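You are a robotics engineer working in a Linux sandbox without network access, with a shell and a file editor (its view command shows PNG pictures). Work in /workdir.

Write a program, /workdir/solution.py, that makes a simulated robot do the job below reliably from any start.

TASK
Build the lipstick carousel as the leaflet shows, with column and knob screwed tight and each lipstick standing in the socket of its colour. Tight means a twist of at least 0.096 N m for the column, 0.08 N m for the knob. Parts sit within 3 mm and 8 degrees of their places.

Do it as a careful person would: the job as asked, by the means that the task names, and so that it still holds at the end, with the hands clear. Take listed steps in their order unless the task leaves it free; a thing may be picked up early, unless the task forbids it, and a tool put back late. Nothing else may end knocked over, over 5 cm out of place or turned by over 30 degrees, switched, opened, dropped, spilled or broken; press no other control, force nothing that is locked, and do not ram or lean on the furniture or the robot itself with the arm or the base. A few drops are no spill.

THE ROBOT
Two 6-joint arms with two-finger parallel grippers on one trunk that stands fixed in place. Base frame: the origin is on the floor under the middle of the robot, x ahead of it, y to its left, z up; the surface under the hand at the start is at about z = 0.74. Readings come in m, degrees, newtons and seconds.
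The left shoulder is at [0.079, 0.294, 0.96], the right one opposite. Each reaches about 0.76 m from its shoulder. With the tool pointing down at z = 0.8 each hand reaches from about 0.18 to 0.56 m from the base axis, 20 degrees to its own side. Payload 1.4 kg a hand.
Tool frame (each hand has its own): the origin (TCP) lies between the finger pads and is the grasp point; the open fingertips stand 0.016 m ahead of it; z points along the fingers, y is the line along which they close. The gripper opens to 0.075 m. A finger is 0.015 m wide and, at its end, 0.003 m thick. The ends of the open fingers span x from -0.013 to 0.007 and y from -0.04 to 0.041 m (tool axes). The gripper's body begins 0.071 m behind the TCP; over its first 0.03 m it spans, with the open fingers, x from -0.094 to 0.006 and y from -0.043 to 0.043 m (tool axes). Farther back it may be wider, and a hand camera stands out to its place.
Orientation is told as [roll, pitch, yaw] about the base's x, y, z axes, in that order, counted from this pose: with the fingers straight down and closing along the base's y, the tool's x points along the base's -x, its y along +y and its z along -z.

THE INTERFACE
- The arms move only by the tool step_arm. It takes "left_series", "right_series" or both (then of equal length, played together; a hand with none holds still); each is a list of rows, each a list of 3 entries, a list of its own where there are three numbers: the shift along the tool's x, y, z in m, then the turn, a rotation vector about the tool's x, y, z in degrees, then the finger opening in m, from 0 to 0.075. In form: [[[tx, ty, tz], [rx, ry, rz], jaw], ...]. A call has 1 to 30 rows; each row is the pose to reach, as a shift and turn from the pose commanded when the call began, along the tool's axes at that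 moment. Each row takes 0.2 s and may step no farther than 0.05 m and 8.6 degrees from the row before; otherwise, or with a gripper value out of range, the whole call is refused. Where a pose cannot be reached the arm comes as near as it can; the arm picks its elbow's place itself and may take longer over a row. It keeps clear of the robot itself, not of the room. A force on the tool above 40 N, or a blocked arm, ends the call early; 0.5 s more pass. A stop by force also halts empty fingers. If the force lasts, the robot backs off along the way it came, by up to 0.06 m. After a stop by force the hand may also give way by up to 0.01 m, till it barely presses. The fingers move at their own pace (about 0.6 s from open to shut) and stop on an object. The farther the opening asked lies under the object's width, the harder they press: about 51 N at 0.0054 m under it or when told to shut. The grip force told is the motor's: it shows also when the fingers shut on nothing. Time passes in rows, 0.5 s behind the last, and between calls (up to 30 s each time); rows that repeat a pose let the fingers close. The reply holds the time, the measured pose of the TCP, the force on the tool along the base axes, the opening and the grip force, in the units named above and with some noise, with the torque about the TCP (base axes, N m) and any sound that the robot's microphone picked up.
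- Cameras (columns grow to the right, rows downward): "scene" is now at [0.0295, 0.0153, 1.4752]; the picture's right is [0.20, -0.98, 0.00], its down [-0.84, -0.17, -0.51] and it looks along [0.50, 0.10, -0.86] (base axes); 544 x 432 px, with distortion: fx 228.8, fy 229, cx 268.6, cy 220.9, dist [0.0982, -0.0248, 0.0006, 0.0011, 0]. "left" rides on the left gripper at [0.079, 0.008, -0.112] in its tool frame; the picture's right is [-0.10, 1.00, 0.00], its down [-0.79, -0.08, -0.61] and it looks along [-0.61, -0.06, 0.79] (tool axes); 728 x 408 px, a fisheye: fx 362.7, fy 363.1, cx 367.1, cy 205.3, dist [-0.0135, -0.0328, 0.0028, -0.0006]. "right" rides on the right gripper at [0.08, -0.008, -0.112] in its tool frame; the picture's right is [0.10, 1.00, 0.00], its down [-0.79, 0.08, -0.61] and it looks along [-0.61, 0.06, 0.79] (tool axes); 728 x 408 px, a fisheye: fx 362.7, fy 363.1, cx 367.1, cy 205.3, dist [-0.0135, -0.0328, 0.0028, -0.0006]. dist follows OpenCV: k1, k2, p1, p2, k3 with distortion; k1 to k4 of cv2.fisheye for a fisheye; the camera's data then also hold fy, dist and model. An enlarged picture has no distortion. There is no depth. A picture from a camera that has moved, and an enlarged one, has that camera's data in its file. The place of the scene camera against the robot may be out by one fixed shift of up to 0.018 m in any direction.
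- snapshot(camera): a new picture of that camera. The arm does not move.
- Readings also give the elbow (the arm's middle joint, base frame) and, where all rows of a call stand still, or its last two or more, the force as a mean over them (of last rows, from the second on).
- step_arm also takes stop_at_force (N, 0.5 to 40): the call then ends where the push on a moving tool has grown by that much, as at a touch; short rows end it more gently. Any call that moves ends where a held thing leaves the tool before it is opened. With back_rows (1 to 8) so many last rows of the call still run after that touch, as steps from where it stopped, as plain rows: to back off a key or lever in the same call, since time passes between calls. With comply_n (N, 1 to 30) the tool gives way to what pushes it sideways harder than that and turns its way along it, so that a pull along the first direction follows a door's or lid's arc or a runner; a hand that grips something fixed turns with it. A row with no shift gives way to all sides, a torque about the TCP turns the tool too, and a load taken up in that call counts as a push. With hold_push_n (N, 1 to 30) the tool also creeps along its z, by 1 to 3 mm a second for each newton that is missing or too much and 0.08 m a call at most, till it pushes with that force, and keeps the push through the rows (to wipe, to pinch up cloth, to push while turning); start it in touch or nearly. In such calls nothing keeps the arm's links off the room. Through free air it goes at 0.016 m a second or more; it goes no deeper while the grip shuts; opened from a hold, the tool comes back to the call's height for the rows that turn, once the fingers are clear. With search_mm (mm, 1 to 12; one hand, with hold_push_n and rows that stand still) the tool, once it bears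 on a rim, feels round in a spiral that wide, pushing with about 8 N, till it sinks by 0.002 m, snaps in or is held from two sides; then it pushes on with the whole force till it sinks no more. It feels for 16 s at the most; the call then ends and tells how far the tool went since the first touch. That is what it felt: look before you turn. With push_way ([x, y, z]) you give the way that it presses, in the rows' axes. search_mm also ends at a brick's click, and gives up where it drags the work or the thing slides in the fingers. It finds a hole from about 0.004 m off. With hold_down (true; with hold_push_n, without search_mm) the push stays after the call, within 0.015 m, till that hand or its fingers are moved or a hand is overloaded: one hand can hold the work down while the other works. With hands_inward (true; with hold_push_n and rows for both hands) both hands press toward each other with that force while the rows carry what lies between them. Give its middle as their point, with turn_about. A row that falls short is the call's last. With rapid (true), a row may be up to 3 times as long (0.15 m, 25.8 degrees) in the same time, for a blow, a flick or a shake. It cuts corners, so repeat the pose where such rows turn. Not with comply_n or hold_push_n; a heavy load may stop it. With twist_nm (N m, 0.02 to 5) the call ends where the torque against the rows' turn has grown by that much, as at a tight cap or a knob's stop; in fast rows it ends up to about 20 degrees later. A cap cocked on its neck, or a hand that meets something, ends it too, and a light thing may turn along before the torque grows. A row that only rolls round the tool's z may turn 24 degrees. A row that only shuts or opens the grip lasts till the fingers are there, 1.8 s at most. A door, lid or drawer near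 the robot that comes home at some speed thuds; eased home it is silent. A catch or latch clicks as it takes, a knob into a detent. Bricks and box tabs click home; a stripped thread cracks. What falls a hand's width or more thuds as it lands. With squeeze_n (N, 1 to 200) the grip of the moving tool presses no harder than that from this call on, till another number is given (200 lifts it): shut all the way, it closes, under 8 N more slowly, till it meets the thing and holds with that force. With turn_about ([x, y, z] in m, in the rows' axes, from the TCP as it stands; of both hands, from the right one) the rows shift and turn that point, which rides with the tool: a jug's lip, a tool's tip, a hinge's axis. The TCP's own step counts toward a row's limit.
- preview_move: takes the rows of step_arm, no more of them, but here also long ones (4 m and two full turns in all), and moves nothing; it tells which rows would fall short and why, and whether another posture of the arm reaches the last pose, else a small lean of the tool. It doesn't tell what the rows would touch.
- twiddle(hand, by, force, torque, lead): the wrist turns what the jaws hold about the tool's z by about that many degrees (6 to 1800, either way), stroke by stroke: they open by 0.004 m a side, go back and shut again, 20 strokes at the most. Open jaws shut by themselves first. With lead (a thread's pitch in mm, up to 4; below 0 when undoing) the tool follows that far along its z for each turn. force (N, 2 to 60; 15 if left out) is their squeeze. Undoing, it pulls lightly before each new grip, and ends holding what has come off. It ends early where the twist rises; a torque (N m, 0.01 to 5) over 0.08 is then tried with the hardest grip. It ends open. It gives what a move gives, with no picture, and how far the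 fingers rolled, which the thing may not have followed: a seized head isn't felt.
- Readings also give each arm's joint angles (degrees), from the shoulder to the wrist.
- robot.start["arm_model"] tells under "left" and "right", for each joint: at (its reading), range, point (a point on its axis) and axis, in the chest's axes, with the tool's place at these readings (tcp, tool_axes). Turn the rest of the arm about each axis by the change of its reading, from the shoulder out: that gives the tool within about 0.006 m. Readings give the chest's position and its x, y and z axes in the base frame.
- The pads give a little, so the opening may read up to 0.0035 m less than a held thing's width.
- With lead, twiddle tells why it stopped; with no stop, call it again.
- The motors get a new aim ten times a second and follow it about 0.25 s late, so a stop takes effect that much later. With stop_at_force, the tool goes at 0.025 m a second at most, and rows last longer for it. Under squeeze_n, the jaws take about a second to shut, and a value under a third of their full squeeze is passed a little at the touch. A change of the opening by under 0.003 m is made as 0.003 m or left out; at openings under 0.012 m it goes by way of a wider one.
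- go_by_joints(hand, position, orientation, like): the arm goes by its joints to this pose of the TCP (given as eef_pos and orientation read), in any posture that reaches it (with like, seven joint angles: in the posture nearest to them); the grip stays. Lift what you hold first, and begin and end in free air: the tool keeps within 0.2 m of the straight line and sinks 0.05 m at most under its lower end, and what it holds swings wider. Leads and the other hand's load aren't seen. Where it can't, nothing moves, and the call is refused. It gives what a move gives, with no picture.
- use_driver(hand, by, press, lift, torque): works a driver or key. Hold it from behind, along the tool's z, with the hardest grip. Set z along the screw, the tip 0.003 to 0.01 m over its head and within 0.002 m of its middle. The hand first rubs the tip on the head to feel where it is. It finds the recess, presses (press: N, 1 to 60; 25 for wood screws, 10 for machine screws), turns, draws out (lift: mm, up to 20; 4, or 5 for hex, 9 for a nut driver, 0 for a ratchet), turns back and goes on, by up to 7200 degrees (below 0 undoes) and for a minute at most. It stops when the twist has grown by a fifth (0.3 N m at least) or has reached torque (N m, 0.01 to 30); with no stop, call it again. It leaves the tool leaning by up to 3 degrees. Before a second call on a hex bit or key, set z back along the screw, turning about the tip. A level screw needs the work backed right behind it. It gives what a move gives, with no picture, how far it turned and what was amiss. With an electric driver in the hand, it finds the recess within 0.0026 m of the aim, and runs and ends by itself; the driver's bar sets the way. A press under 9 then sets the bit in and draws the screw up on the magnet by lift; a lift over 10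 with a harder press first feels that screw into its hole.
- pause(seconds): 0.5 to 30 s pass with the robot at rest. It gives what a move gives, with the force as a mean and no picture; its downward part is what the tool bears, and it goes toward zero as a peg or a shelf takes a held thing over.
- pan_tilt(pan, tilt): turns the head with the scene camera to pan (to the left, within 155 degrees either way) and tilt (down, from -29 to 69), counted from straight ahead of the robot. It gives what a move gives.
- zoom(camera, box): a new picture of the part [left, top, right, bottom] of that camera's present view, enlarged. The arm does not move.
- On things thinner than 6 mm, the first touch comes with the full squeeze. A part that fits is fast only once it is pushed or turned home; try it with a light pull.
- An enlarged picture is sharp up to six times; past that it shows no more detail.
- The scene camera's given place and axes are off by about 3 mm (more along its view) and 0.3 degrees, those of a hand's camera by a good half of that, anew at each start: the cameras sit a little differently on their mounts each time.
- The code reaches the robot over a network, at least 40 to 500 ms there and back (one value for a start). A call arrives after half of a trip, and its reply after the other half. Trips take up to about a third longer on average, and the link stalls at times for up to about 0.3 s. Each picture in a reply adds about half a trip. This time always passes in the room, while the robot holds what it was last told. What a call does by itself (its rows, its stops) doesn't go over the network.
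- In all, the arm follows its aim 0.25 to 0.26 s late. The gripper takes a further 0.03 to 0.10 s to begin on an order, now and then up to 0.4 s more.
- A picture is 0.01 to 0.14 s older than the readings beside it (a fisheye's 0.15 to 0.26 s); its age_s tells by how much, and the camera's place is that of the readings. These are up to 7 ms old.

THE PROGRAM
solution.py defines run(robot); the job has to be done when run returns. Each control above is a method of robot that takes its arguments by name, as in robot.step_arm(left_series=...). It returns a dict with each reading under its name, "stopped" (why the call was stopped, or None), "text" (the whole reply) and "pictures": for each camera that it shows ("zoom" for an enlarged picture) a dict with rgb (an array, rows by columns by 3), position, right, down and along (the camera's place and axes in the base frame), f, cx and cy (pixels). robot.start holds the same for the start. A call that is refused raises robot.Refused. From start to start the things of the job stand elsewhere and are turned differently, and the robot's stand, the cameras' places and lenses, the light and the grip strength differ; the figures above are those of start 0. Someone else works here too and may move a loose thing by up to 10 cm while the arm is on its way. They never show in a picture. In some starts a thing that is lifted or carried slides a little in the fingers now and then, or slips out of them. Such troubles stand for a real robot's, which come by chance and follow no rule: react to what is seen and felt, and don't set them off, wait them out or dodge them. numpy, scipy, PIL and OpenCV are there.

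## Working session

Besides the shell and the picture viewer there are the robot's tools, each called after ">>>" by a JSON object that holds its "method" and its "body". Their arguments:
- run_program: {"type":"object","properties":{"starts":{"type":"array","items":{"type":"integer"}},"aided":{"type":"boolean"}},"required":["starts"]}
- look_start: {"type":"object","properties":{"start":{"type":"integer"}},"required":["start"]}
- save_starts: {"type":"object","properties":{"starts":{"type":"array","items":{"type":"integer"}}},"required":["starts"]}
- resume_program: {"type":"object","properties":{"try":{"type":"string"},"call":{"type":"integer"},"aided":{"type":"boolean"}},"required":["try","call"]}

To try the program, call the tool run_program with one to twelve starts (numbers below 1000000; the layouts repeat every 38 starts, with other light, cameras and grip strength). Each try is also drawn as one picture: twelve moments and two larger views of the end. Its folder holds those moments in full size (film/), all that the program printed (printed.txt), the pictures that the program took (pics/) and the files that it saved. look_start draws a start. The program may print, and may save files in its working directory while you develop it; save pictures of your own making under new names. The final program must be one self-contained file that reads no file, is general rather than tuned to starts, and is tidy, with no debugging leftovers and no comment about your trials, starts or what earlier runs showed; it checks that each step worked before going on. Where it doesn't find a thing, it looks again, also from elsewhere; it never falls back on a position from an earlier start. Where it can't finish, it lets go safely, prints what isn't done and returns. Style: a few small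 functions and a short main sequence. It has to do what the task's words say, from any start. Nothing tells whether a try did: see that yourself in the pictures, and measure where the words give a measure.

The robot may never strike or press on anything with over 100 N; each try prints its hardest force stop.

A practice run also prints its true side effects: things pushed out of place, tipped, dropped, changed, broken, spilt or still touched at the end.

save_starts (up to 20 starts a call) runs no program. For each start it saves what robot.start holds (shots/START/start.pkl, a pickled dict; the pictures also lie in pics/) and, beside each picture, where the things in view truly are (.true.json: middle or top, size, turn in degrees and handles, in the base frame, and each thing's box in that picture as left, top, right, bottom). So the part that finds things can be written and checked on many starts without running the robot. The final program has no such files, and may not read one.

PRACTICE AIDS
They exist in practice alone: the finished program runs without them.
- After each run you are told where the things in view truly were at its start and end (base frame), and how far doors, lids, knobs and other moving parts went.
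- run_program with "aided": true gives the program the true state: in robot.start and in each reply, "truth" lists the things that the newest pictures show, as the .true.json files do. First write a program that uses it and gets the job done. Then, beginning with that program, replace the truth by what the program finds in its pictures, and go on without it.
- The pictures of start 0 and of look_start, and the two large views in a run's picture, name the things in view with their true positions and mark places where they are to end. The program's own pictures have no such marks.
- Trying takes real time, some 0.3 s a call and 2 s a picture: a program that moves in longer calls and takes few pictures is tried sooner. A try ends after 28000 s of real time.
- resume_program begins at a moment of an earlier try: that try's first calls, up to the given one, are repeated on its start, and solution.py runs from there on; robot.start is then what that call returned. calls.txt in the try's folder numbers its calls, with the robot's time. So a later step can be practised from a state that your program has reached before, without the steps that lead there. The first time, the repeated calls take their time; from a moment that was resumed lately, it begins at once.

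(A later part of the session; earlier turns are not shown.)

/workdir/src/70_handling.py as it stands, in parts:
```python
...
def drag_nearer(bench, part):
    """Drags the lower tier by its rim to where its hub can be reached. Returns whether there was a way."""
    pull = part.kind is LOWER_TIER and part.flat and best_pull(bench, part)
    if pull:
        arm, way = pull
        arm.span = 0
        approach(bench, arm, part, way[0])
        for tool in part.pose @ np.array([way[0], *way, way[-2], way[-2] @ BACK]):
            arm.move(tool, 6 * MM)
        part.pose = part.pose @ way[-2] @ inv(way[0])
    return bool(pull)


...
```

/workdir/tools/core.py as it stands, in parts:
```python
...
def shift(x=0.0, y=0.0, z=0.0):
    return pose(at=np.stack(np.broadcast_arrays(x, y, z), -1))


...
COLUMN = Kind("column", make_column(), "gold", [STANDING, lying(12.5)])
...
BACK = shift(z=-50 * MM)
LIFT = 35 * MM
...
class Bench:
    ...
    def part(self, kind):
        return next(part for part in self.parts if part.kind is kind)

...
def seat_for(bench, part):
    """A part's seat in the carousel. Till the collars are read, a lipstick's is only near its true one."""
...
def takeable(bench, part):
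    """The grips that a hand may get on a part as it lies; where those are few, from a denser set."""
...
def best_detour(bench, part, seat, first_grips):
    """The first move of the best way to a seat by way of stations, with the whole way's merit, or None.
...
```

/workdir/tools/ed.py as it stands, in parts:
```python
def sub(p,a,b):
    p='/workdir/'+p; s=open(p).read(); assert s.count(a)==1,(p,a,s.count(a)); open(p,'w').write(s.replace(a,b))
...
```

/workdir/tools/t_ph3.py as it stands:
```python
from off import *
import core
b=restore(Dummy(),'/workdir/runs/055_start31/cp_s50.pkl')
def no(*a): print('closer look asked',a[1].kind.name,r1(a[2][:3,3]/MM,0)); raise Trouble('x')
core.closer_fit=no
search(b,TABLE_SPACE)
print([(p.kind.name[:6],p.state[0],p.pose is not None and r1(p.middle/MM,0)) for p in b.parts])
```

```bash
cd /workdir; sed -n '126,148p;250,260p' runs/057_start69/calls.txt | cut -c1-200; ls runs/057_start69/film; ls runs/057_start69/pics | grep png | sed -n 38,56p | tr '\n' ' '; cat src/50_arm.py
```

```text
126 337.1 s snapshot
127 344.5 s step_arm
128 349.2 s step_arm
129 350.6 s pause
130 350.9 s snapshot
131 354.5 s step_arm
132 357.3 s step_arm
133 358.8 s step_arm
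134 361.1 s step_arm
135 362.7 s step_arm
136 364.4 s step_arm
137 366.1 s step_arm
138 367.8 s step_arm
139 369.5 s step_arm
140 371.2 s step_arm
141 372.9 s step_arm
142 374.6 s step_arm
143 376.1 s step_arm
144 378.9 s step_arm
145 384.4 s step_arm
146 385.8 s pause
147 386.2 s snapshot
148 390.2 s step_arm
250 653.6 s step_arm
251 659.4 s step_arm
252 660.8 s pause
253 661.1 s snapshot
254 665.3 s step_arm
255 668.2 s step_arm
256 669.5 s step_arm
257 670.7 s step_arm
258 673.0 s step_arm
259 674.7 s step_arm
260 678.4 s step_arm
00_0s.png
01_56s.png
02_92s.png
03_188s.png
04_283s.png
05_460s.png
06_640s.png
07_937s.png
08_1098s.png
09_1358s.png
10_1591s.png
11_1957s.png
184_left.png 187_left.png 191_left.png 196_right.png 205_left.png 207_right.png 220_left.png 222_right.png 228_right.png 237_left.png 239_right.png 256_left.png 258_right.png 262_right.png 271_left.png 273_right.png 289_left.png 291_right.png 295_right.png # ---------------------------------------------------------------- moving an arm

HOME = np.array([0, -25, 22, -17, 0, 0]) * DEG
STRIDES = np.array([0.4, 0.4, 0.35, 0.25, 0.2, 0.12])
MOST_LAG = np.r_[[1.2 * DEG] * 3, [14 * MM] * 3]
STRETCHED = -45 * DEG


def camera_place(picture):
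    axes = np.column_stack([picture[key] for key in ("right", "down", "along")])
    return pose(Rotation.from_matrix(axes).as_rotvec(), picture["position"])


def rows_between(a, b):
    """The aims that lead from one to the next. A stretched arm sags unless its elbow turns slowly."""
    elbows = np.minimum(joints_for(np.array([a, b]))[:, 2], STRETCHED)
    return between(a, b, (15 if elbows.min() < STRETCHED else 45) * MM, 8 * DEG, np.ptp(elbows) / (1.3 * DEG))


class Arm:
    """One arm with its gripper and camera. Poses given to it are true ones, in the board's frame."""

    def __init__(self, robot, side):
        self.robot, self.side, self.read = robot, side, None
        self.calibration, self.shoulder = Calibration(SHOULDERS[side]), SHOULDERS[side]
        self.take_in(robot.start)
        self.aim, self.lag, self.opening = self.read, np.zeros(6), OPEN
        self.part, self.grip, self.span, self.source, self.fellow = None, None, OPEN, None, None
        picture = robot.start["pictures"][side]
        self.mount = true_mount([picture], inv(SHOULDERS[side] @ self.read) @ camera_place(picture))
        self.cast = colour_cast(picture)

    def take_in(self, reply, way=()):
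        """Keeps the readings of a reply. way holds the poses that the motors were led through."""
        read = pose(at=reply[self.side + "_eef_pos"])
        read[:3, :3] = Rotation.from_euler("xyz", reply[self.side + "_orientation"], degrees=True).as_matrix()
        read = inv(SHOULDERS[self.side]) @ read @ DOWN
        q = joints_for(read)
        if self.read is not None:
            passed = [p for p in map(joints_for, way) if abs(p[0] - q[0]) > 0.3 * DEG]
            self.calibration.moved([self.q, *passed, q])
        self.read, self.q = read, q
        self.width, self.twist = reply[self.side + "_gripper_width"], reply[self.side + "_torque"][2]

    @property
    def tool(self):
        return self.calibration.tool(self.q)

    @property
    def held(self):
        """The pose of the part in the fingers."""
        return self.tool @ inv(self.grip)

    @property
    def home(self):
        return self.shoulder @ link_frames(HOME)[-1]

    def joints(self, tools):
        return joints_for(inv(self.shoulder) @ tools)

    def drive(self, tools, rest=1, touch=False):
        """Leads the tool through poses, one in each row.

        It aims off by as much as the motors lagged behind after the last move without touch.
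        """
        aims = nudge(self.calibration.reading_for(np.array([*tools, *[tools[-1]] * rest])), self.lag)
        while len(aims):
            aims = np.concatenate([rows_between(a, b) for a, b in zip([self.aim, *aims], aims)])
            batch = np.array_split(aims, -(-len(aims) // 30))[0]
            self.play(batch)
            aims = aims[len(batch):]
        if not touch:
            self.lag = np.clip(gap(self.read, self.aim), -MOST_LAG, MOST_LAG)
            self.aim = nudge(self.read, self.lag)

    def play(self, aims):
        """One call with a row for each aim. Where the arm falls short, its aim is where it got to."""
        rows = [[twist[3:].tolist(), (twist[:3] / DEG).tolist(), float(self.opening)]
                for twist in gap(HERE, inv(self.aim) @ aims)]
        reply = self.robot.step_arm(**{self.side + "_series": rows})
        self.take_in(reply, () if reply["stopped"] else nudge(aims, -self.lag))
        if reply["stopped"]:
            self.aim = self.read
            raise Trouble(f"the {self.side} arm was {reply['stopped']}")
        self.aim = nudge(self.read, self.lag) if "out of reach" in reply["text"] else aims[-1]
        if self.part and not self.holds():
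            raise Trouble(f"the {self.part.kind.name} has left the fingers")

    def move(self, tool, step=15 * MM, touch=False):
        """Moves the tool along a straight line."""
        self.drive(between(self.tool, tool, step), touch=touch)

    def miss(self, tool):
        """How far the tool is from a pose, turns counted at a finger's length."""
        off = gap(self.tool, tool)
        return max(norm(off[3:]), 0.06 * norm(off[:3]))

    def settle(self, tool, within, step=8 * MM):
        """Moves the tool through free air, again if need be, till it is at this pose."""
        for _ in range(3):
            if self.miss(tool) > within:
                self.move(tool, step)
        if self.miss(tool) > within + 3 * MM:
            raise Trouble(f"the {self.side} hand does not get to its place")

    def jaws(self, opening, rest=2, **options):
        self.opening = float(np.clip(opening, 0, OPEN))
        rows = [[[0, 0, 0], [0, 0, 0], self.opening]] * (1 + rest)
        self.take_in(self.robot.step_arm(**{self.side + "_series": rows}, **options))

    def holds(self):
        """Whether the fingers are shut on something."""
        return self.opening == 0 and self.width > 0.9 * MM

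    def balls(self):
        """The gripper as it is now with what it holds, in the tool's frame."""
        balls = gripper_balls(max(self.width, self.opening))
        if self.part:
            skin = self.part.kind.skin.copy()
            skin[:, :3] = carry(inv(self.grip), skin[:, :3])
            balls = np.vstack([balls, skin])
        return balls

    def all_balls(self, tool, hand):
        """The balls of the links and of a hand, in the board's frame, with the tool at a pose."""
        centres = np.vstack([carry(self.shoulder, arm_centres(self.joints(tool))), carry(tool, hand[:, :3])])
        return np.column_stack([centres, np.r_[ARM_BALLS[:, 4] * MM, hand[:, 3]]])

    def body(self, tool, hand, links=20 * MM):
        """The whole arm as a thing, with the margin that the robot keeps between its arms."""
        balls = self.all_balls(tool, hand)
        balls[:, 3] += np.where(np.arange(len(balls)) < len(ARM_BALLS), links, 20 * MM)
        return Shape().of_balls(balls), HERE

    def outlines(self):
        """Sets of points whose convex hulls cover the arm as it stands."""
        balls, ways = self.all_balls(self.tool, gripper_balls(self.width)), unit(grid(*[[-1, 0, 1]] * 3))
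        return ([carry(self.tool, points) for points in gripper_outlines(self.width)]
                + [ball[:3] + 1.15 * ball[3] * ways for ball in balls if ball[3] > 16 * MM])

    def room(self, tools, things, balls, most=30 * MM):
        """How far arm and balls stay clear of things, and of the other arm's place of rest, at each pose."""
        things = [*things, self.fellow]
        centres, radii = carry(self.shoulder, arm_centres(self.joints(tools))), ARM_BALLS[:, 4] * MM
        links = (clearance(centres, things, most + radii) - radii).min(-1)
        camera = carry(tools, self.mount[:3, 3] - 10 * MM * Z)[..., None, :]
        itself = (norm(centres[..., :7, :] - camera, axis=-1) - radii[:7]).min(-1) - 28 * MM
        return np.minimum(np.minimum(links, itself), room_for(balls, tools, things, most))

    def reach(self, tools):
        """How far the joints, true and as read, are from their limits with the tool at each pose."""
        room = joint_room(self.joints(tools))
        near = room > 0
        if near.any():
            readings = self.calibration.reading_for(tools[near], 2)
            room[near] = np.minimum(room[near], joint_room(joints_for(readings)) + 4 * DEG)
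        return room

    def route(self, tool, things, shunned, margin):
        """Joint angles between which the arm can go straight to a pose, or None.

        It keeps a margin to things, and out of the shunned ones but for a steep way in or out.
        """
        tools, balls = np.array([self.tool, tool]), self.balls()
        ends, outward = self.joints(tools), np.array([[0.03], [0.07], [0.12]])
        exits = self.joints(np.concatenate([*(shift(z=outward) @ tools), *(tools @ shift(z=-outward))]))

        def room(q):
            return np.array([self.room(self.shoulder @ link_frames(q)[-1], some, balls) for some in (things, shunned)])

        def free(q):
            away = np.maximum(cdist(q * STRIDES, ends * STRIDES) - 0.02, 0)
            need = room_at_ends[:, None] - 1.5 * MM + np.multiply.outer([4 * margin, 0.3], away)
            return (room(q) >= np.minimum(need.min(2), [[margin], [0]])).all(0)

        room_at_ends, least = room(ends), LIMITS[:, 0].copy()
        least[2] = min(STRETCHED + 10 * DEG, *ends[:, 2])
        for scatter in (0.04, 0.08, 0.15, 0.25):
            mixed = ends[0] + np.outer(RANDOM.uniform(0, 1, 70), ends[1] - ends[0])
            mixed[:20] = np.repeat(ends, 10, 0)
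            lifted = nudge(link_frames(mixed)[-1], RANDOM.normal(0, scatter / 2, (70, 6)) * [4, 4, 4, 0.6, 0.6, 1])
            nodes = np.clip(np.vstack([exits, joints_for(shift(z=scatter) @ lifted)]), least, LIMITS[:, 1])
            nodes = np.vstack([ends, nodes[free(nodes)]])
            cost, known = cdist(nodes * STRIDES, nodes * STRIDES) + 0.02, set()
            for _ in range(60):
                path = shortest_way(cost)
                if not path:
                    break
                for a, b in set(zip(path, path[1:])) - known:
                    if not free(np.linspace(nodes[a], nodes[b], int(2 + cost[a, b] / 0.01))).all():
                        cost[a, b] = cost[b, a] = np.inf
                        break
                    known.add((a, b))
                else:
                    return nodes[path]
        return None

    def follow(self, route):
        """Goes from one set of joint angles to the next, slowing down at each."""
        way = []
        for a, b in zip(route, route[1:]):
            count = int(2 + max(norm((b - a) * STRIDES) / 0.03, np.abs(b - a).max() / (5.5 * DEG)))
            share = np.arange(1, count + 1) / count
            way += list(a + np.outer(share - np.sin(2 * np.pi * share) / 12, b - a))
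        self.drive(self.shoulder @ link_frames(np.array(way))[-1], rest=2)

    def picture(self):
        """A view from the hand's camera once the arm has come to rest, placed as the motors tell."""
        for _ in range(8):
            before = self.tool
            self.take_in(self.robot.pause(seconds=0.5))
            if self.miss(before) < 0.5 * MM:
                break
        picture = self.robot.snapshot(camera=self.side)["pictures"][self.side]
        return hand_view(picture, self.tool, self.mount, self.width, self.cast)

    def locate(self, view, hiders):
        """Learns from the board in a view of its own camera where the tool truly is. Returns whether it did.

        If the board fits poorly, it is sought again with less trust in what was learnt before.
        """
        learnt, to_board = self.calibration, repivot(-self.tool[:3, 3])
        slope, wider = to_board @ learnt.slope(self.q), learnt.doubt + 0.1 * np.diag(learnt.DOUBT ** 2)
        fit = fit_board(view, 1.5 * slope @ learnt.doubt @ slope.T, hiders)
        if fit.share < 0.6 and fit.total > 150:
            other = fit_board(view, slope @ wider @ slope.T, hiders)
            if other.good and other.count > 1.1 * fit.count + 20:
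                fit, learnt.doubt = other, wider
        if fit.good:
            learnt.learn(self.q, inv(fit.pose) @ self.tool, 4 * to_board.T @ fit.info @ to_board)
        view.place = self.tool @ self.mount
        return fit.good
```

```bash
cd /workdir; export PYTHONPATH=$PYTHONPATH:/workdir/tools OMP_NUM_THREADS=1; python - <<'E'
from ed import *
sub('src/70_handling.py','''np.array([way[0], *way, way[-2], way[-2] @ BACK])''','''np.array([way[0], *way, way[-2], shift(z=LIFT) @ way[-2]])''')
E
python tools/build.py tools/xall.py; cat >> tools/t_ph3.py <<'E'
import resource; print('rss MB',resource.getrusage(resource.RUSAGE_SELF).ru_maxrss/1024)
for v in b.views: print(len(v.maps),round(sum(np.asarray(m).nbytes for m in v.maps.values())/1e6),end='; ')
p=b.part(COLUMN); best_detour(b,p,seat_for(b,p),takeable(b,p)); print('rss MB',resource.getrusage(resource.RUSAGE_SELF).ru_maxrss/1024)
E
python tools/t_ph3.py | tail -2; free -m; cat tools/build.py; sed -n 1,110p src/30_vision.py
```

```text
2456 lines
rss MB 328.421875
9 12; 9 12; 10 13; 9 12; 9 12; 10 13; 10 13; 10 13; 10 13; 11 14; rss MB 372.09375
               total        used        free      shared  buff/cache   available
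Mem:            3984         317        3522          13         385        3667
Swap:              0           0           0
import glob,sys,os
os.chdir('/workdir')
parts=[open(f).read().strip('\n') for f in sorted(glob.glob('src/[0-9]*.py'))]
code='\n\n\n'.join(parts)+'\n'
open('tools/core.py','w').write(code)
compile(code,'core.py','exec')
if len(sys.argv)>1:
    if sys.argv[1]=='final': open('solution.py','w').write(code)
    else: open('solution.py','w').write(code+'\n\n'+open('tools/devrun.py').read()+'\n'+open(sys.argv[1]).read())
print(len(code.splitlines()),'lines')
# ---------------------------------------------------------------- pictures

WOOD = np.array([0.22, 0.40])
# Each colour is a patch in the plane of log(red / green) and log(green / blue): the two ends
# of its middle line and its half width.
COLOURS = {
    "wood": ((0.21, 0.38), (0.28, 0.50), 0.06),
    "board": ((-0.08, 0.06), (-0.04, 0.12), 0.05),
    "white": ((0.04, 0.07), (0.10, 0.19), 0.05),
    "gold": ((0.12, 0.40), (0.42, 1.05), 0.065),
    "rose": ((0.26, 0.04), (0.53, 0.07), 0.07),
    "red": ((0.95, 0.03), (1.60, 0.03), 0.2),
    "orange": ((0.62, 0.70), (0.74, 1.10), 0.16),
    "brown": ((0.40, 0.30), (0.56, 0.52), 0.08),
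    "pink": ((0.38, -0.07), (0.62, -0.03), 0.10),
    "purple": ((0.55, -0.32), (0.82, -0.68), 0.14),
}


class View:
    """A picture with its lens and its place. The robot's own parts are masked out."""

    def __init__(self, picture, place, cast=(0, 0)):
        self.lens = {key: value for key, value in picture.items() if key != "rgb"}
        self.rgb, self.place, self.cast = picture["rgb"], place, np.asarray(cast, np.float32)
        self.masked = np.zeros(self.rgb.shape[:2], np.uint8)
        self.fence = None
        self.maps = {}
        if picture.get("model") == "fisheye":
            cv2.circle(self.masked, (int(picture["cx"]), int(picture["cy"])), int(picture["f"] * 1.48),
                       2, int(picture["f"]))

    def project(self, points):
        x, y, z = np.moveaxis((points - self.place[:3, 3]) @ self.place[:3, :3], -1, 0)
        lens, k = self.lens, self.lens.get("dist")
        if lens.get("model") == "fisheye":
            r = np.hypot(x, y) + 1e-9
            t = np.minimum(np.arctan2(r, z), 1.3)
            scale = t * np.polyval([*k[::-1], 1], t * t) / r
            a, b = x * scale, y * scale
        else:
            a, b = x / np.maximum(z, 1e-3), y / np.maximum(z, 1e-3)
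            if k is not None:
                r2 = np.minimum(a * a + b * b, 3.5)
                scale = np.polyval([k[4], k[1], k[0], 1], r2)
                a, b = (a * scale + 2 * k[2] * a * b + k[3] * (r2 + 2 * a * a),
                        b * scale + 2 * k[3] * a * b + k[2] * (r2 + 2 * b * b))
        return np.stack([lens["f"] * a + lens["cx"], lens.get("fy", lens["f"]) * b + lens["cy"]], -1)

    def pick(self, image, pixels, outside=0, how=cv2.INTER_LINEAR):
        """The values of an image of this view's size at any array of pixel places."""
        flat = np.clip(pixels.reshape(-1, 2), -9, 9999).astype(np.float32)
        rows = np.pad(flat, ((0, 512 - len(flat) % 512), (0, 0))).reshape(-1, 512, 2)
        values = cv2.remap(image, rows, None, how, borderValue=outside)
        return values.reshape(-1, *image.shape[2:])[:len(flat)].reshape(pixels.shape[:-1] + image.shape[2:])

    def mask(self, outlines, margin, state=2):
        """Masks the convex hull of each set of points, widened by margin pixels.

        Where the state is only 1, what lies before the view's fence still shows.
        """
        covered = np.zeros_like(self.masked)
        for points in outlines:
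            if ((points - self.place[:3, 3]) @ self.place[:3, 2]).max() > 0:
                hull = cv2.convexHull(np.clip(self.project(points), -9999, 9999).round().astype(np.int32))
                cv2.fillConvexPoly(covered, hull, state)
                cv2.polylines(covered, [hull], True, state, 2 * margin + 1)
        self.masked = np.maximum(self.masked, covered)

    def shows(self, points, pixels=None):
        """Which points are in the picture and not behind the robot."""
        pixels = self.project(points) if pixels is None else pixels
        state = self.pick(self.masked, pixels, 2, cv2.INTER_NEAREST)
        if self.fence is None:
            return state == 0
        return state <= (points @ self.fence[:3] > self.fence[3])

    def pixel_size(self, point):
        return norm(point - self.place[:3, 3]) / self.lens["f"]

    def tint(self, rgb):
        log = np.log(np.maximum(rgb, 0) + 4, dtype=np.float32)
        return log[..., :2] - log[..., 1:] - self.cast

    def likeness(self, colour):
        """For each pixel, how well it has this colour, from 0 to 1."""
        if "tint" not in self.maps:
            self.maps["tint"] = self.tint(cv2.GaussianBlur(self.rgb.astype(np.float32), (0, 0), 1.0))
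        if colour not in self.maps:
            if colour == "dark":
                grey = self.rgb.mean(2, dtype=np.float32)
                self.maps[colour] = 1 - grey / (cv2.GaussianBlur(grey, (0, 0), self.lens["f"] / 45) + 1)
            elif colour == "vivid":
                self.maps[colour] = np.clip(2.5 * self.maps["tint"][..., 0] - 0.3, 0, 1)
            else:
                self.maps[colour] = likeness(self.maps["tint"], colour)
        return self.maps[colour]


def likeness(tint, colour):
    start, end, width = (np.array(value, np.float32) for value in COLOURS[colour])
    share = np.clip((tint - start) @ (end - start) / ((end - start) ** 2).sum(), 0, 1)
    off = ((tint - start - share[..., None] * (end - start)) ** 2).sum(-1) / width ** 2
    return 1 / (1 + off ** 2)


def colour_cast(picture):
    """How far a camera's colours are off, judged by the wooden table."""
    tint = View(picture, None).tint(cv2.blur(picture["rgb"], (5, 5)).astype(np.float32))
    tint = tint[picture["rgb"].mean(2) > 60] - WOOD
```

>>> {"method": "run_program", "body": {"starts": [152,155,159,166,169,183]}}

```text
start 152: the program ran to its end; ended at 1637 s after 705 calls; force stops 0; side effects: none; picture: runs/058_start152/film.png
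truly, at the start (base frame, m): bearing ring middle [0.535, 0.135, 0.754], turned -80.0 degrees; lower tier middle [0.428, 0.431, 0.767], turned -25.0 degrees; divider middle [0.478, 0.268, 0.782], turned 0.0 degrees; divider middle [0.478, 0.238, 0.782], turned 0.0 degrees; divider middle [0.478, 0.208, 0.782], turned 0.0 degrees; divider middle [0.478, 0.178, 0.782], turned 0.0 degrees; upper tier middle [0.515, -0.241, 0.764], turned 117.0 degrees; lipstick middle [0.377, -0.006, 0.788], turned -14.0 degrees; lipstick middle [0.571, 0.204, 0.75], turned -91.0 degrees; lipstick middle [0.349, -0.188, 0.788], turned 6.0 degrees; lipstick middle [0.412, 0.291, 0.788], turned -166.0 degrees; lipstick middle [0.576, -0.066, 0.75], turned -92.0 degrees; column middle [0.389, 0.181, 0.764], turned 48.0 degrees; knob middle [0.359, -0.072, 0.766], turned 25.0 degrees; carousel foot middle [0.43, 0.09, 0.785], turned -90.0 degrees; carousel board middle [0.43, 0.09, 0.752], turned -90.0 degrees
truly, at the end (base frame, m): lower tier middle [0.43, 0.09, 0.791], turned -69.0 degrees; divider middle [0.473, 0.107, 0.811], turned 22.0 degrees; divider middle [0.447, 0.047, 0.811], turned -69.0 degrees; divider middle [0.414, 0.133, 0.811], turned -69.0 degrees; divider middle [0.386, 0.076, 0.811], turned 21.0 degrees; upper tier middle [0.429, 0.09, 0.87], turned 161.0 degrees; lipstick middle [0.444, 0.129, 0.899], turned 41.0 degrees; lipstick middle [0.397, 0.115, 0.899], turned -11.0 degrees; lipstick middle [0.395, 0.065, 0.899], turned 38.0 degrees; lipstick middle [0.442, 0.05, 0.899], turned -118.0 degrees; lipstick middle [0.471, 0.089, 0.899], turned -81.0 degrees; column middle [0.43, 0.09, 0.851], turned 174.0 degrees; knob middle [0.43, 0.09, 0.897], turned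 3.0 degrees; carousel foot middle [0.43, 0.09, 0.785], turned -90.0 degrees; carousel board middle [0.43, 0.09, 0.752], turned -90.0 degrees

start 155: the program ran to its end; ended at 1386 s after 660 calls; force stops 0; side effects: none; picture: runs/058_start155/film.png
truly, at the start (base frame, m): bearing ring middle [0.283, 0.253, 0.756], turned -141.0 degrees; lower tier middle [0.43, 0.462, 0.767], turned 106.0 degrees; divider middle [0.428, 0.318, 0.782], turned 0.0 degrees; divider middle [0.428, 0.288, 0.782], turned 0.0 degrees; divider middle [0.428, 0.258, 0.782], turned 0.0 degrees; divider middle [0.428, 0.228, 0.782], turned 0.0 degrees; upper tier middle [0.413, -0.179, 0.764], turned -54.0 degrees; lipstick middle [0.362, -0.024, 0.788], turned -8.0 degrees; lipstick middle [0.287, -0.016, 0.788], turned -167.0 degrees; lipstick middle [0.269, -0.134, 0.776], turned -121.0 degrees; lipstick middle [0.326, -0.007, 0.788], turned -9.0 degrees; lipstick middle [0.409, -0.006, 0.788], turned 1.0 degrees; column middle [0.285, 0.032, 0.764], turned -58.0 degrees; knob middle [0.411, -0.055, 0.766], turned 96.0 degrees; carousel foot middle [0.38, 0.14, 0.785], turned -90.0 degrees; carousel board middle [0.38, 0.14, 0.752], turned -90.0 degrees
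truly, at the end (base frame, m): lower tier middle [0.381, 0.141, 0.791], turned -72.0 degrees; divider middle [0.425, 0.156, 0.811], turned 18.0 degrees; divider middle [0.396, 0.097, 0.811], turned -71.0 degrees; divider middle [0.367, 0.184, 0.811], turned -71.0 degrees; divider middle [0.338, 0.126, 0.811], turned 18.0 degrees; upper tier middle [0.381, 0.141, 0.87], turned -59.0 degrees; lipstick middle [0.345, 0.119, 0.899], turned 19.0 degrees; lipstick middle [0.391, 0.099, 0.899], turned -71.0 degrees; lipstick middle [0.423, 0.137, 0.899], turned -39.0 degrees; lipstick middle [0.398, 0.18, 0.899], turned 31.0 degrees; lipstick middle [0.35, 0.168, 0.899], turned -4.0 degrees; column middle [0.381, 0.141, 0.851], turned 86.0 degrees; knob middle [0.381, 0.141, 0.897], turned 133.0 degrees; carousel foot middle [0.381, 0.141, 0.785], turned -92.0 degrees; carousel board middle [0.38, 0.14, 0.752], turned -90.0 degrees
truly, parts that move: bathroom door turns from 0 (shut) to 100 (open) degrees: 0 at the start, 0 to 0 on the way, 0 at the end

start 159: the program ran to its end; ended at 1476 s after 640 calls; force stops 0; side effects: none; picture: runs/058_start159/film.png
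truly, at the start (base frame, m): bearing ring middle [0.51, -0.06, 0.756], turned 95.0 degrees; lower tier middle [0.681, 0.074, 0.767], turned -24.0 degrees; divider middle [0.598, -0.078, 0.782], turned -45.0 degrees; divider middle [0.577, -0.099, 0.782], turned -45.0 degrees; divider middle [0.556, -0.12, 0.782], turned -45.0 degrees; divider middle [0.535, -0.141, 0.782], turned -45.0 degrees; upper tier middle [0.296, -0.476, 0.762], turned -22.0 degrees; lipstick middle [0.293, -0.295, 0.788], turned -118.0 degrees; lipstick middle [0.444, 0.029, 0.75], turned 45.0 degrees; lipstick middle [0.224, -0.377, 0.788], turned 153.0 degrees; lipstick middle [0.337, -0.211, 0.788], turned 149.0 degrees; lipstick middle [0.199, -0.194, 0.75], turned -133.0 degrees; column middle [0.271, -0.194, 0.764], turned -9.0 degrees; knob middle [0.466, -0.278, 0.766], turned 135.0 degrees; carousel foot middle [0.438, -0.17, 0.785], turned -135.0 degrees; carousel board middle [0.438, -0.17, 0.752], turned -135.0 degrees
truly, at the end (base frame, m): lower tier middle [0.438, -0.169, 0.791], turned -24.0 degrees; divider middle [0.457, -0.127, 0.811], turned -115.0 degrees; divider middle [0.397, -0.15, 0.811], turned -24.0 degrees; divider middle [0.48, -0.188, 0.811], turned -24.0 degrees; divider middle [0.419, -0.211, 0.811], turned 66.0 degrees; upper tier middle [0.438, -0.169, 0.87], turned 36.0 degrees; lipstick middle [0.463, -0.202, 0.899], turned -38.0 degrees; lipstick middle [0.478, -0.155, 0.899], turned -111.0 degrees; lipstick middle [0.438, -0.127, 0.899], turned -134.0 degrees; lipstick middle [0.397, -0.155, 0.899], turned 51.0 degrees; lipstick middle [0.414, -0.202, 0.899], turned -174.0 degrees; column middle [0.438, -0.169, 0.851], turned -166.0 degrees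; knob middle [0.438, -0.169, 0.897], turned 9.0 degrees; carousel board middle [0.438, -0.17, 0.752], turned -135.0 degrees

start 166: the program ran to its end; ended at 1708 s after 788 calls; force stops 0; side effects: none; picture: runs/058_start166/film.png
truly, at the start (base frame, m): bearing ring middle [0.323, 0.191, 0.753], turned -79.0 degrees; lower tier middle [0.382, 0.4, 0.767], turned -56.0 degrees; divider middle [0.478, 0.268, 0.782], turned 0.0 degrees; divider middle [0.478, 0.238, 0.782], turned 0.0 degrees; divider middle [0.478, 0.208, 0.782], turned 0.0 degrees; divider middle [0.478, 0.178, 0.782], turned 0.0 degrees; upper tier middle [0.377, -0.187, 0.764], turned 88.0 degrees; lipstick middle [0.385, -0.282, 0.788], turned 42.0 degrees; lipstick middle [0.474, -0.002, 0.788], turned 87.0 degrees; lipstick middle [0.584, -0.234, 0.75], turned 92.0 degrees; lipstick middle [0.567, -0.086, 0.75], turned 91.0 degrees; lipstick middle [0.585, 0.135, 0.75], turned 83.0 degrees; column middle [0.311, 0.075, 0.755], turned 115.0 degrees; knob middle [0.526, 0.069, 0.766], turned 119.0 degrees; carousel foot middle [0.43, 0.09, 0.785], turned -90.0 degrees; carousel board middle [0.43, 0.09, 0.752], turned -90.0 degrees
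truly, at the end (base frame, m): lower tier middle [0.429, 0.09, 0.791], turned 110.0 degrees; divider middle [0.445, 0.047, 0.811], turned -70.0 degrees; divider middle [0.414, 0.133, 0.811], turned -70.0 degrees; divider middle [0.387, 0.074, 0.811], turned 20.0 degrees; upper tier middle [0.429, 0.09, 0.87], turned 98.0 degrees; lipstick middle [0.472, 0.096, 0.899], turned 119.0 degrees; lipstick middle [0.437, 0.131, 0.899], turned 95.0 degrees; lipstick middle [0.392, 0.11, 0.899], turned 41.0 degrees; lipstick middle [0.399, 0.06, 0.899], turned 176.0 degrees; lipstick middle [0.447, 0.052, 0.899], turned 124.0 degrees; column middle [0.43, 0.089, 0.851], turned 34.0 degrees; knob middle [0.43, 0.089, 0.897], turned -3.0 degrees; carousel foot middle [0.43, 0.089, 0.785], turned -91.0 degrees; carousel board middle [0.43, 0.09, 0.752], turned -90.0 degrees

start 169: the program ran to its end; ended at 1702 s after 741 calls; force stops 0; side effects: none; picture: runs/058_start169/film.png
truly, at the start (base frame, m): bearing ring middle [0.344, 0.209, 0.756], turned -33.0 degrees; lower tier middle [0.399, 0.381, 0.767], turned -60.0 degrees; divider middle [0.428, 0.218, 0.782], turned 0.0 degrees; divider middle [0.428, 0.188, 0.782], turned 0.0 degrees; divider middle [0.428, 0.158, 0.782], turned 0.0 degrees; divider middle [0.428, 0.128, 0.782], turned 0.0 degrees; upper tier middle [0.259, -0.249, 0.761], turned -43.0 degrees; lipstick middle [0.515, 0.093, 0.761], turned 87.0 degrees; lipstick middle [0.238, 0.114, 0.75], turned -89.0 degrees; lipstick middle [0.446, -0.172, 0.788], turned -90.0 degrees; lipstick middle [0.334, -0.056, 0.788], turned 93.0 degrees; lipstick middle [0.515, -0.029, 0.763], turned 3.0 degrees; column middle [0.513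, 0.035, 0.752], turned -162.0 degrees; knob middle [0.236, -0.09, 0.754], turned 76.0 degrees; carousel foot middle [0.38, 0.04, 0.785], turned -90.0 degrees; carousel board middle [0.38, 0.04, 0.752], turned -90.0 degrees
truly, at the end (base frame, m): lower tier middle [0.38, 0.04, 0.791], turned -161.0 degrees; divider middle [0.396, -0.003, 0.811], turned -71.0 degrees; divider middle [0.424, 0.053, 0.811], turned 19.0 degrees; divider middle [0.338, 0.023, 0.811], turned 19.0 degrees; divider middle [0.365, 0.084, 0.811], turned -70.0 degrees; upper tier middle [0.38, 0.039, 0.87], turned -125.0 degrees; lipstick middle [0.346, 0.063, 0.899], turned -2.0 degrees; lipstick middle [0.347, 0.015, 0.899], turned 35.0 degrees; lipstick middle [0.394, 0.0, 0.899], turned -145.0 degrees; lipstick middle [0.421, 0.04, 0.899], turned 112.0 degrees; lipstick middle [0.392, 0.08, 0.899], turned -168.0 degrees; column middle [0.38, 0.04, 0.851], turned 76.0 degrees; knob middle [0.38, 0.04, 0.897], turned 70.0 degrees; carousel foot middle [0.38, 0.04, 0.785], turned -91.0 degrees; carousel board middle [0.38, 0.04, 0.752], turned -90.0 degrees

start 183: the program ran to its end; ended at 1818 s after 753 calls; force stops 0; side effects: none; picture: runs/058_start183/film.png
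truly, at the start (base frame, m): bearing ring middle [0.512, -0.048, 0.756], turned 90.0 degrees; lower tier middle [0.725, 0.018, 0.767], turned 144.0 degrees; divider middle [0.634, -0.113, 0.782], turned -45.0 degrees; divider middle [0.612, -0.134, 0.782], turned -45.0 degrees; divider middle [0.591, -0.156, 0.782], turned -45.0 degrees; divider middle [0.57, -0.177, 0.782], turned -45.0 degrees; upper tier middle [0.231, -0.387, 0.764], turned 84.0 degrees; lipstick middle [0.481, -0.334, 0.788], turned 123.0 degrees; lipstick middle [0.514, -0.289, 0.788], turned -91.0 degrees; lipstick middle [0.334, -0.436, 0.788], turned -115.0 degrees; lipstick middle [0.569, -0.088, 0.788], turned 164.0 degrees; lipstick middle [0.351, -0.351, 0.788], turned 121.0 degrees; column middle [0.344, -0.273, 0.764], turned -153.0 degrees; knob middle [0.301, -0.257, 0.766], turned 20.0 degrees; carousel foot middle [0.474, -0.205, 0.785], turned -135.0 degrees; carousel board middle [0.474, -0.205, 0.752], turned -135.0 degrees
truly, at the end (base frame, m): lower tier middle [0.473, -0.205, 0.791], turned 96.0 degrees; divider middle [0.478, -0.251, 0.811], turned -85.0 degrees; divider middle [0.428, -0.21, 0.811], turned 6.0 degrees; divider middle [0.469, -0.16, 0.811], turned 96.0 degrees; divider middle [0.519, -0.201, 0.811], turned 6.0 degrees; upper tier middle [0.474, -0.205, 0.87], turned -172.0 degrees; lipstick middle [0.468, -0.163, 0.899], turned 109.0 degrees; lipstick middle [0.433, -0.198, 0.899], turned -12.0 degrees; lipstick middle [0.454, -0.241, 0.899], turned -152.0 degrees; lipstick middle [0.503, -0.235, 0.899], turned 150.0 degrees; lipstick middle [0.512, -0.186, 0.899], turned -139.0 degrees; column middle [0.474, -0.205, 0.851], turned 141.0 degrees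; knob middle [0.474, -0.205, 0.897], turned 73.0 degrees; carousel board middle [0.474, -0.205, 0.752], turned -135.0 degrees
```

```bash
cd /workdir; export PYTHONPATH=$PYTHONPATH:/workdir/tools OMP_NUM_THREADS=1; cmp solution.py final_058.py && echo same; cat runs/058_*/printed.txt; awk 'NR%4==1' /tmp/mem.txt | tail -12; cat tools/endv.py; python tools/endv.py 058
```

```text
same
bash: line 115: setsid: command not found
# last three hand pictures of each run, cropped round the carousel
import sys,glob
from PIL import Image, ImageDraw
runs=[d for p in sys.argv[1:] for d in sorted(glob.glob(f'/workdir/runs/{p}*'))]
W,H=420,330
M=Image.new('RGB',(W*3,H*len(runs)))
for r,d in enumerate(runs):
    fs=sorted(glob.glob(d+'/pics/*.png'),key=lambda f:int(f.split('/')[-1].split('_')[0]))[-3:]
    for c,f in enumerate(fs):
        i=Image.open(f).convert('RGB').crop((224,0,504,220)).resize((W,H),Image.LANCZOS)
        ImageDraw.Draw(i).text((3,3),d.split('/')[-1]+' '+f.split('/')[-1],fill=(0,255,0)); M.paste(i,(c*W,r*H))
M.save('/workdir/view/a.png')
```

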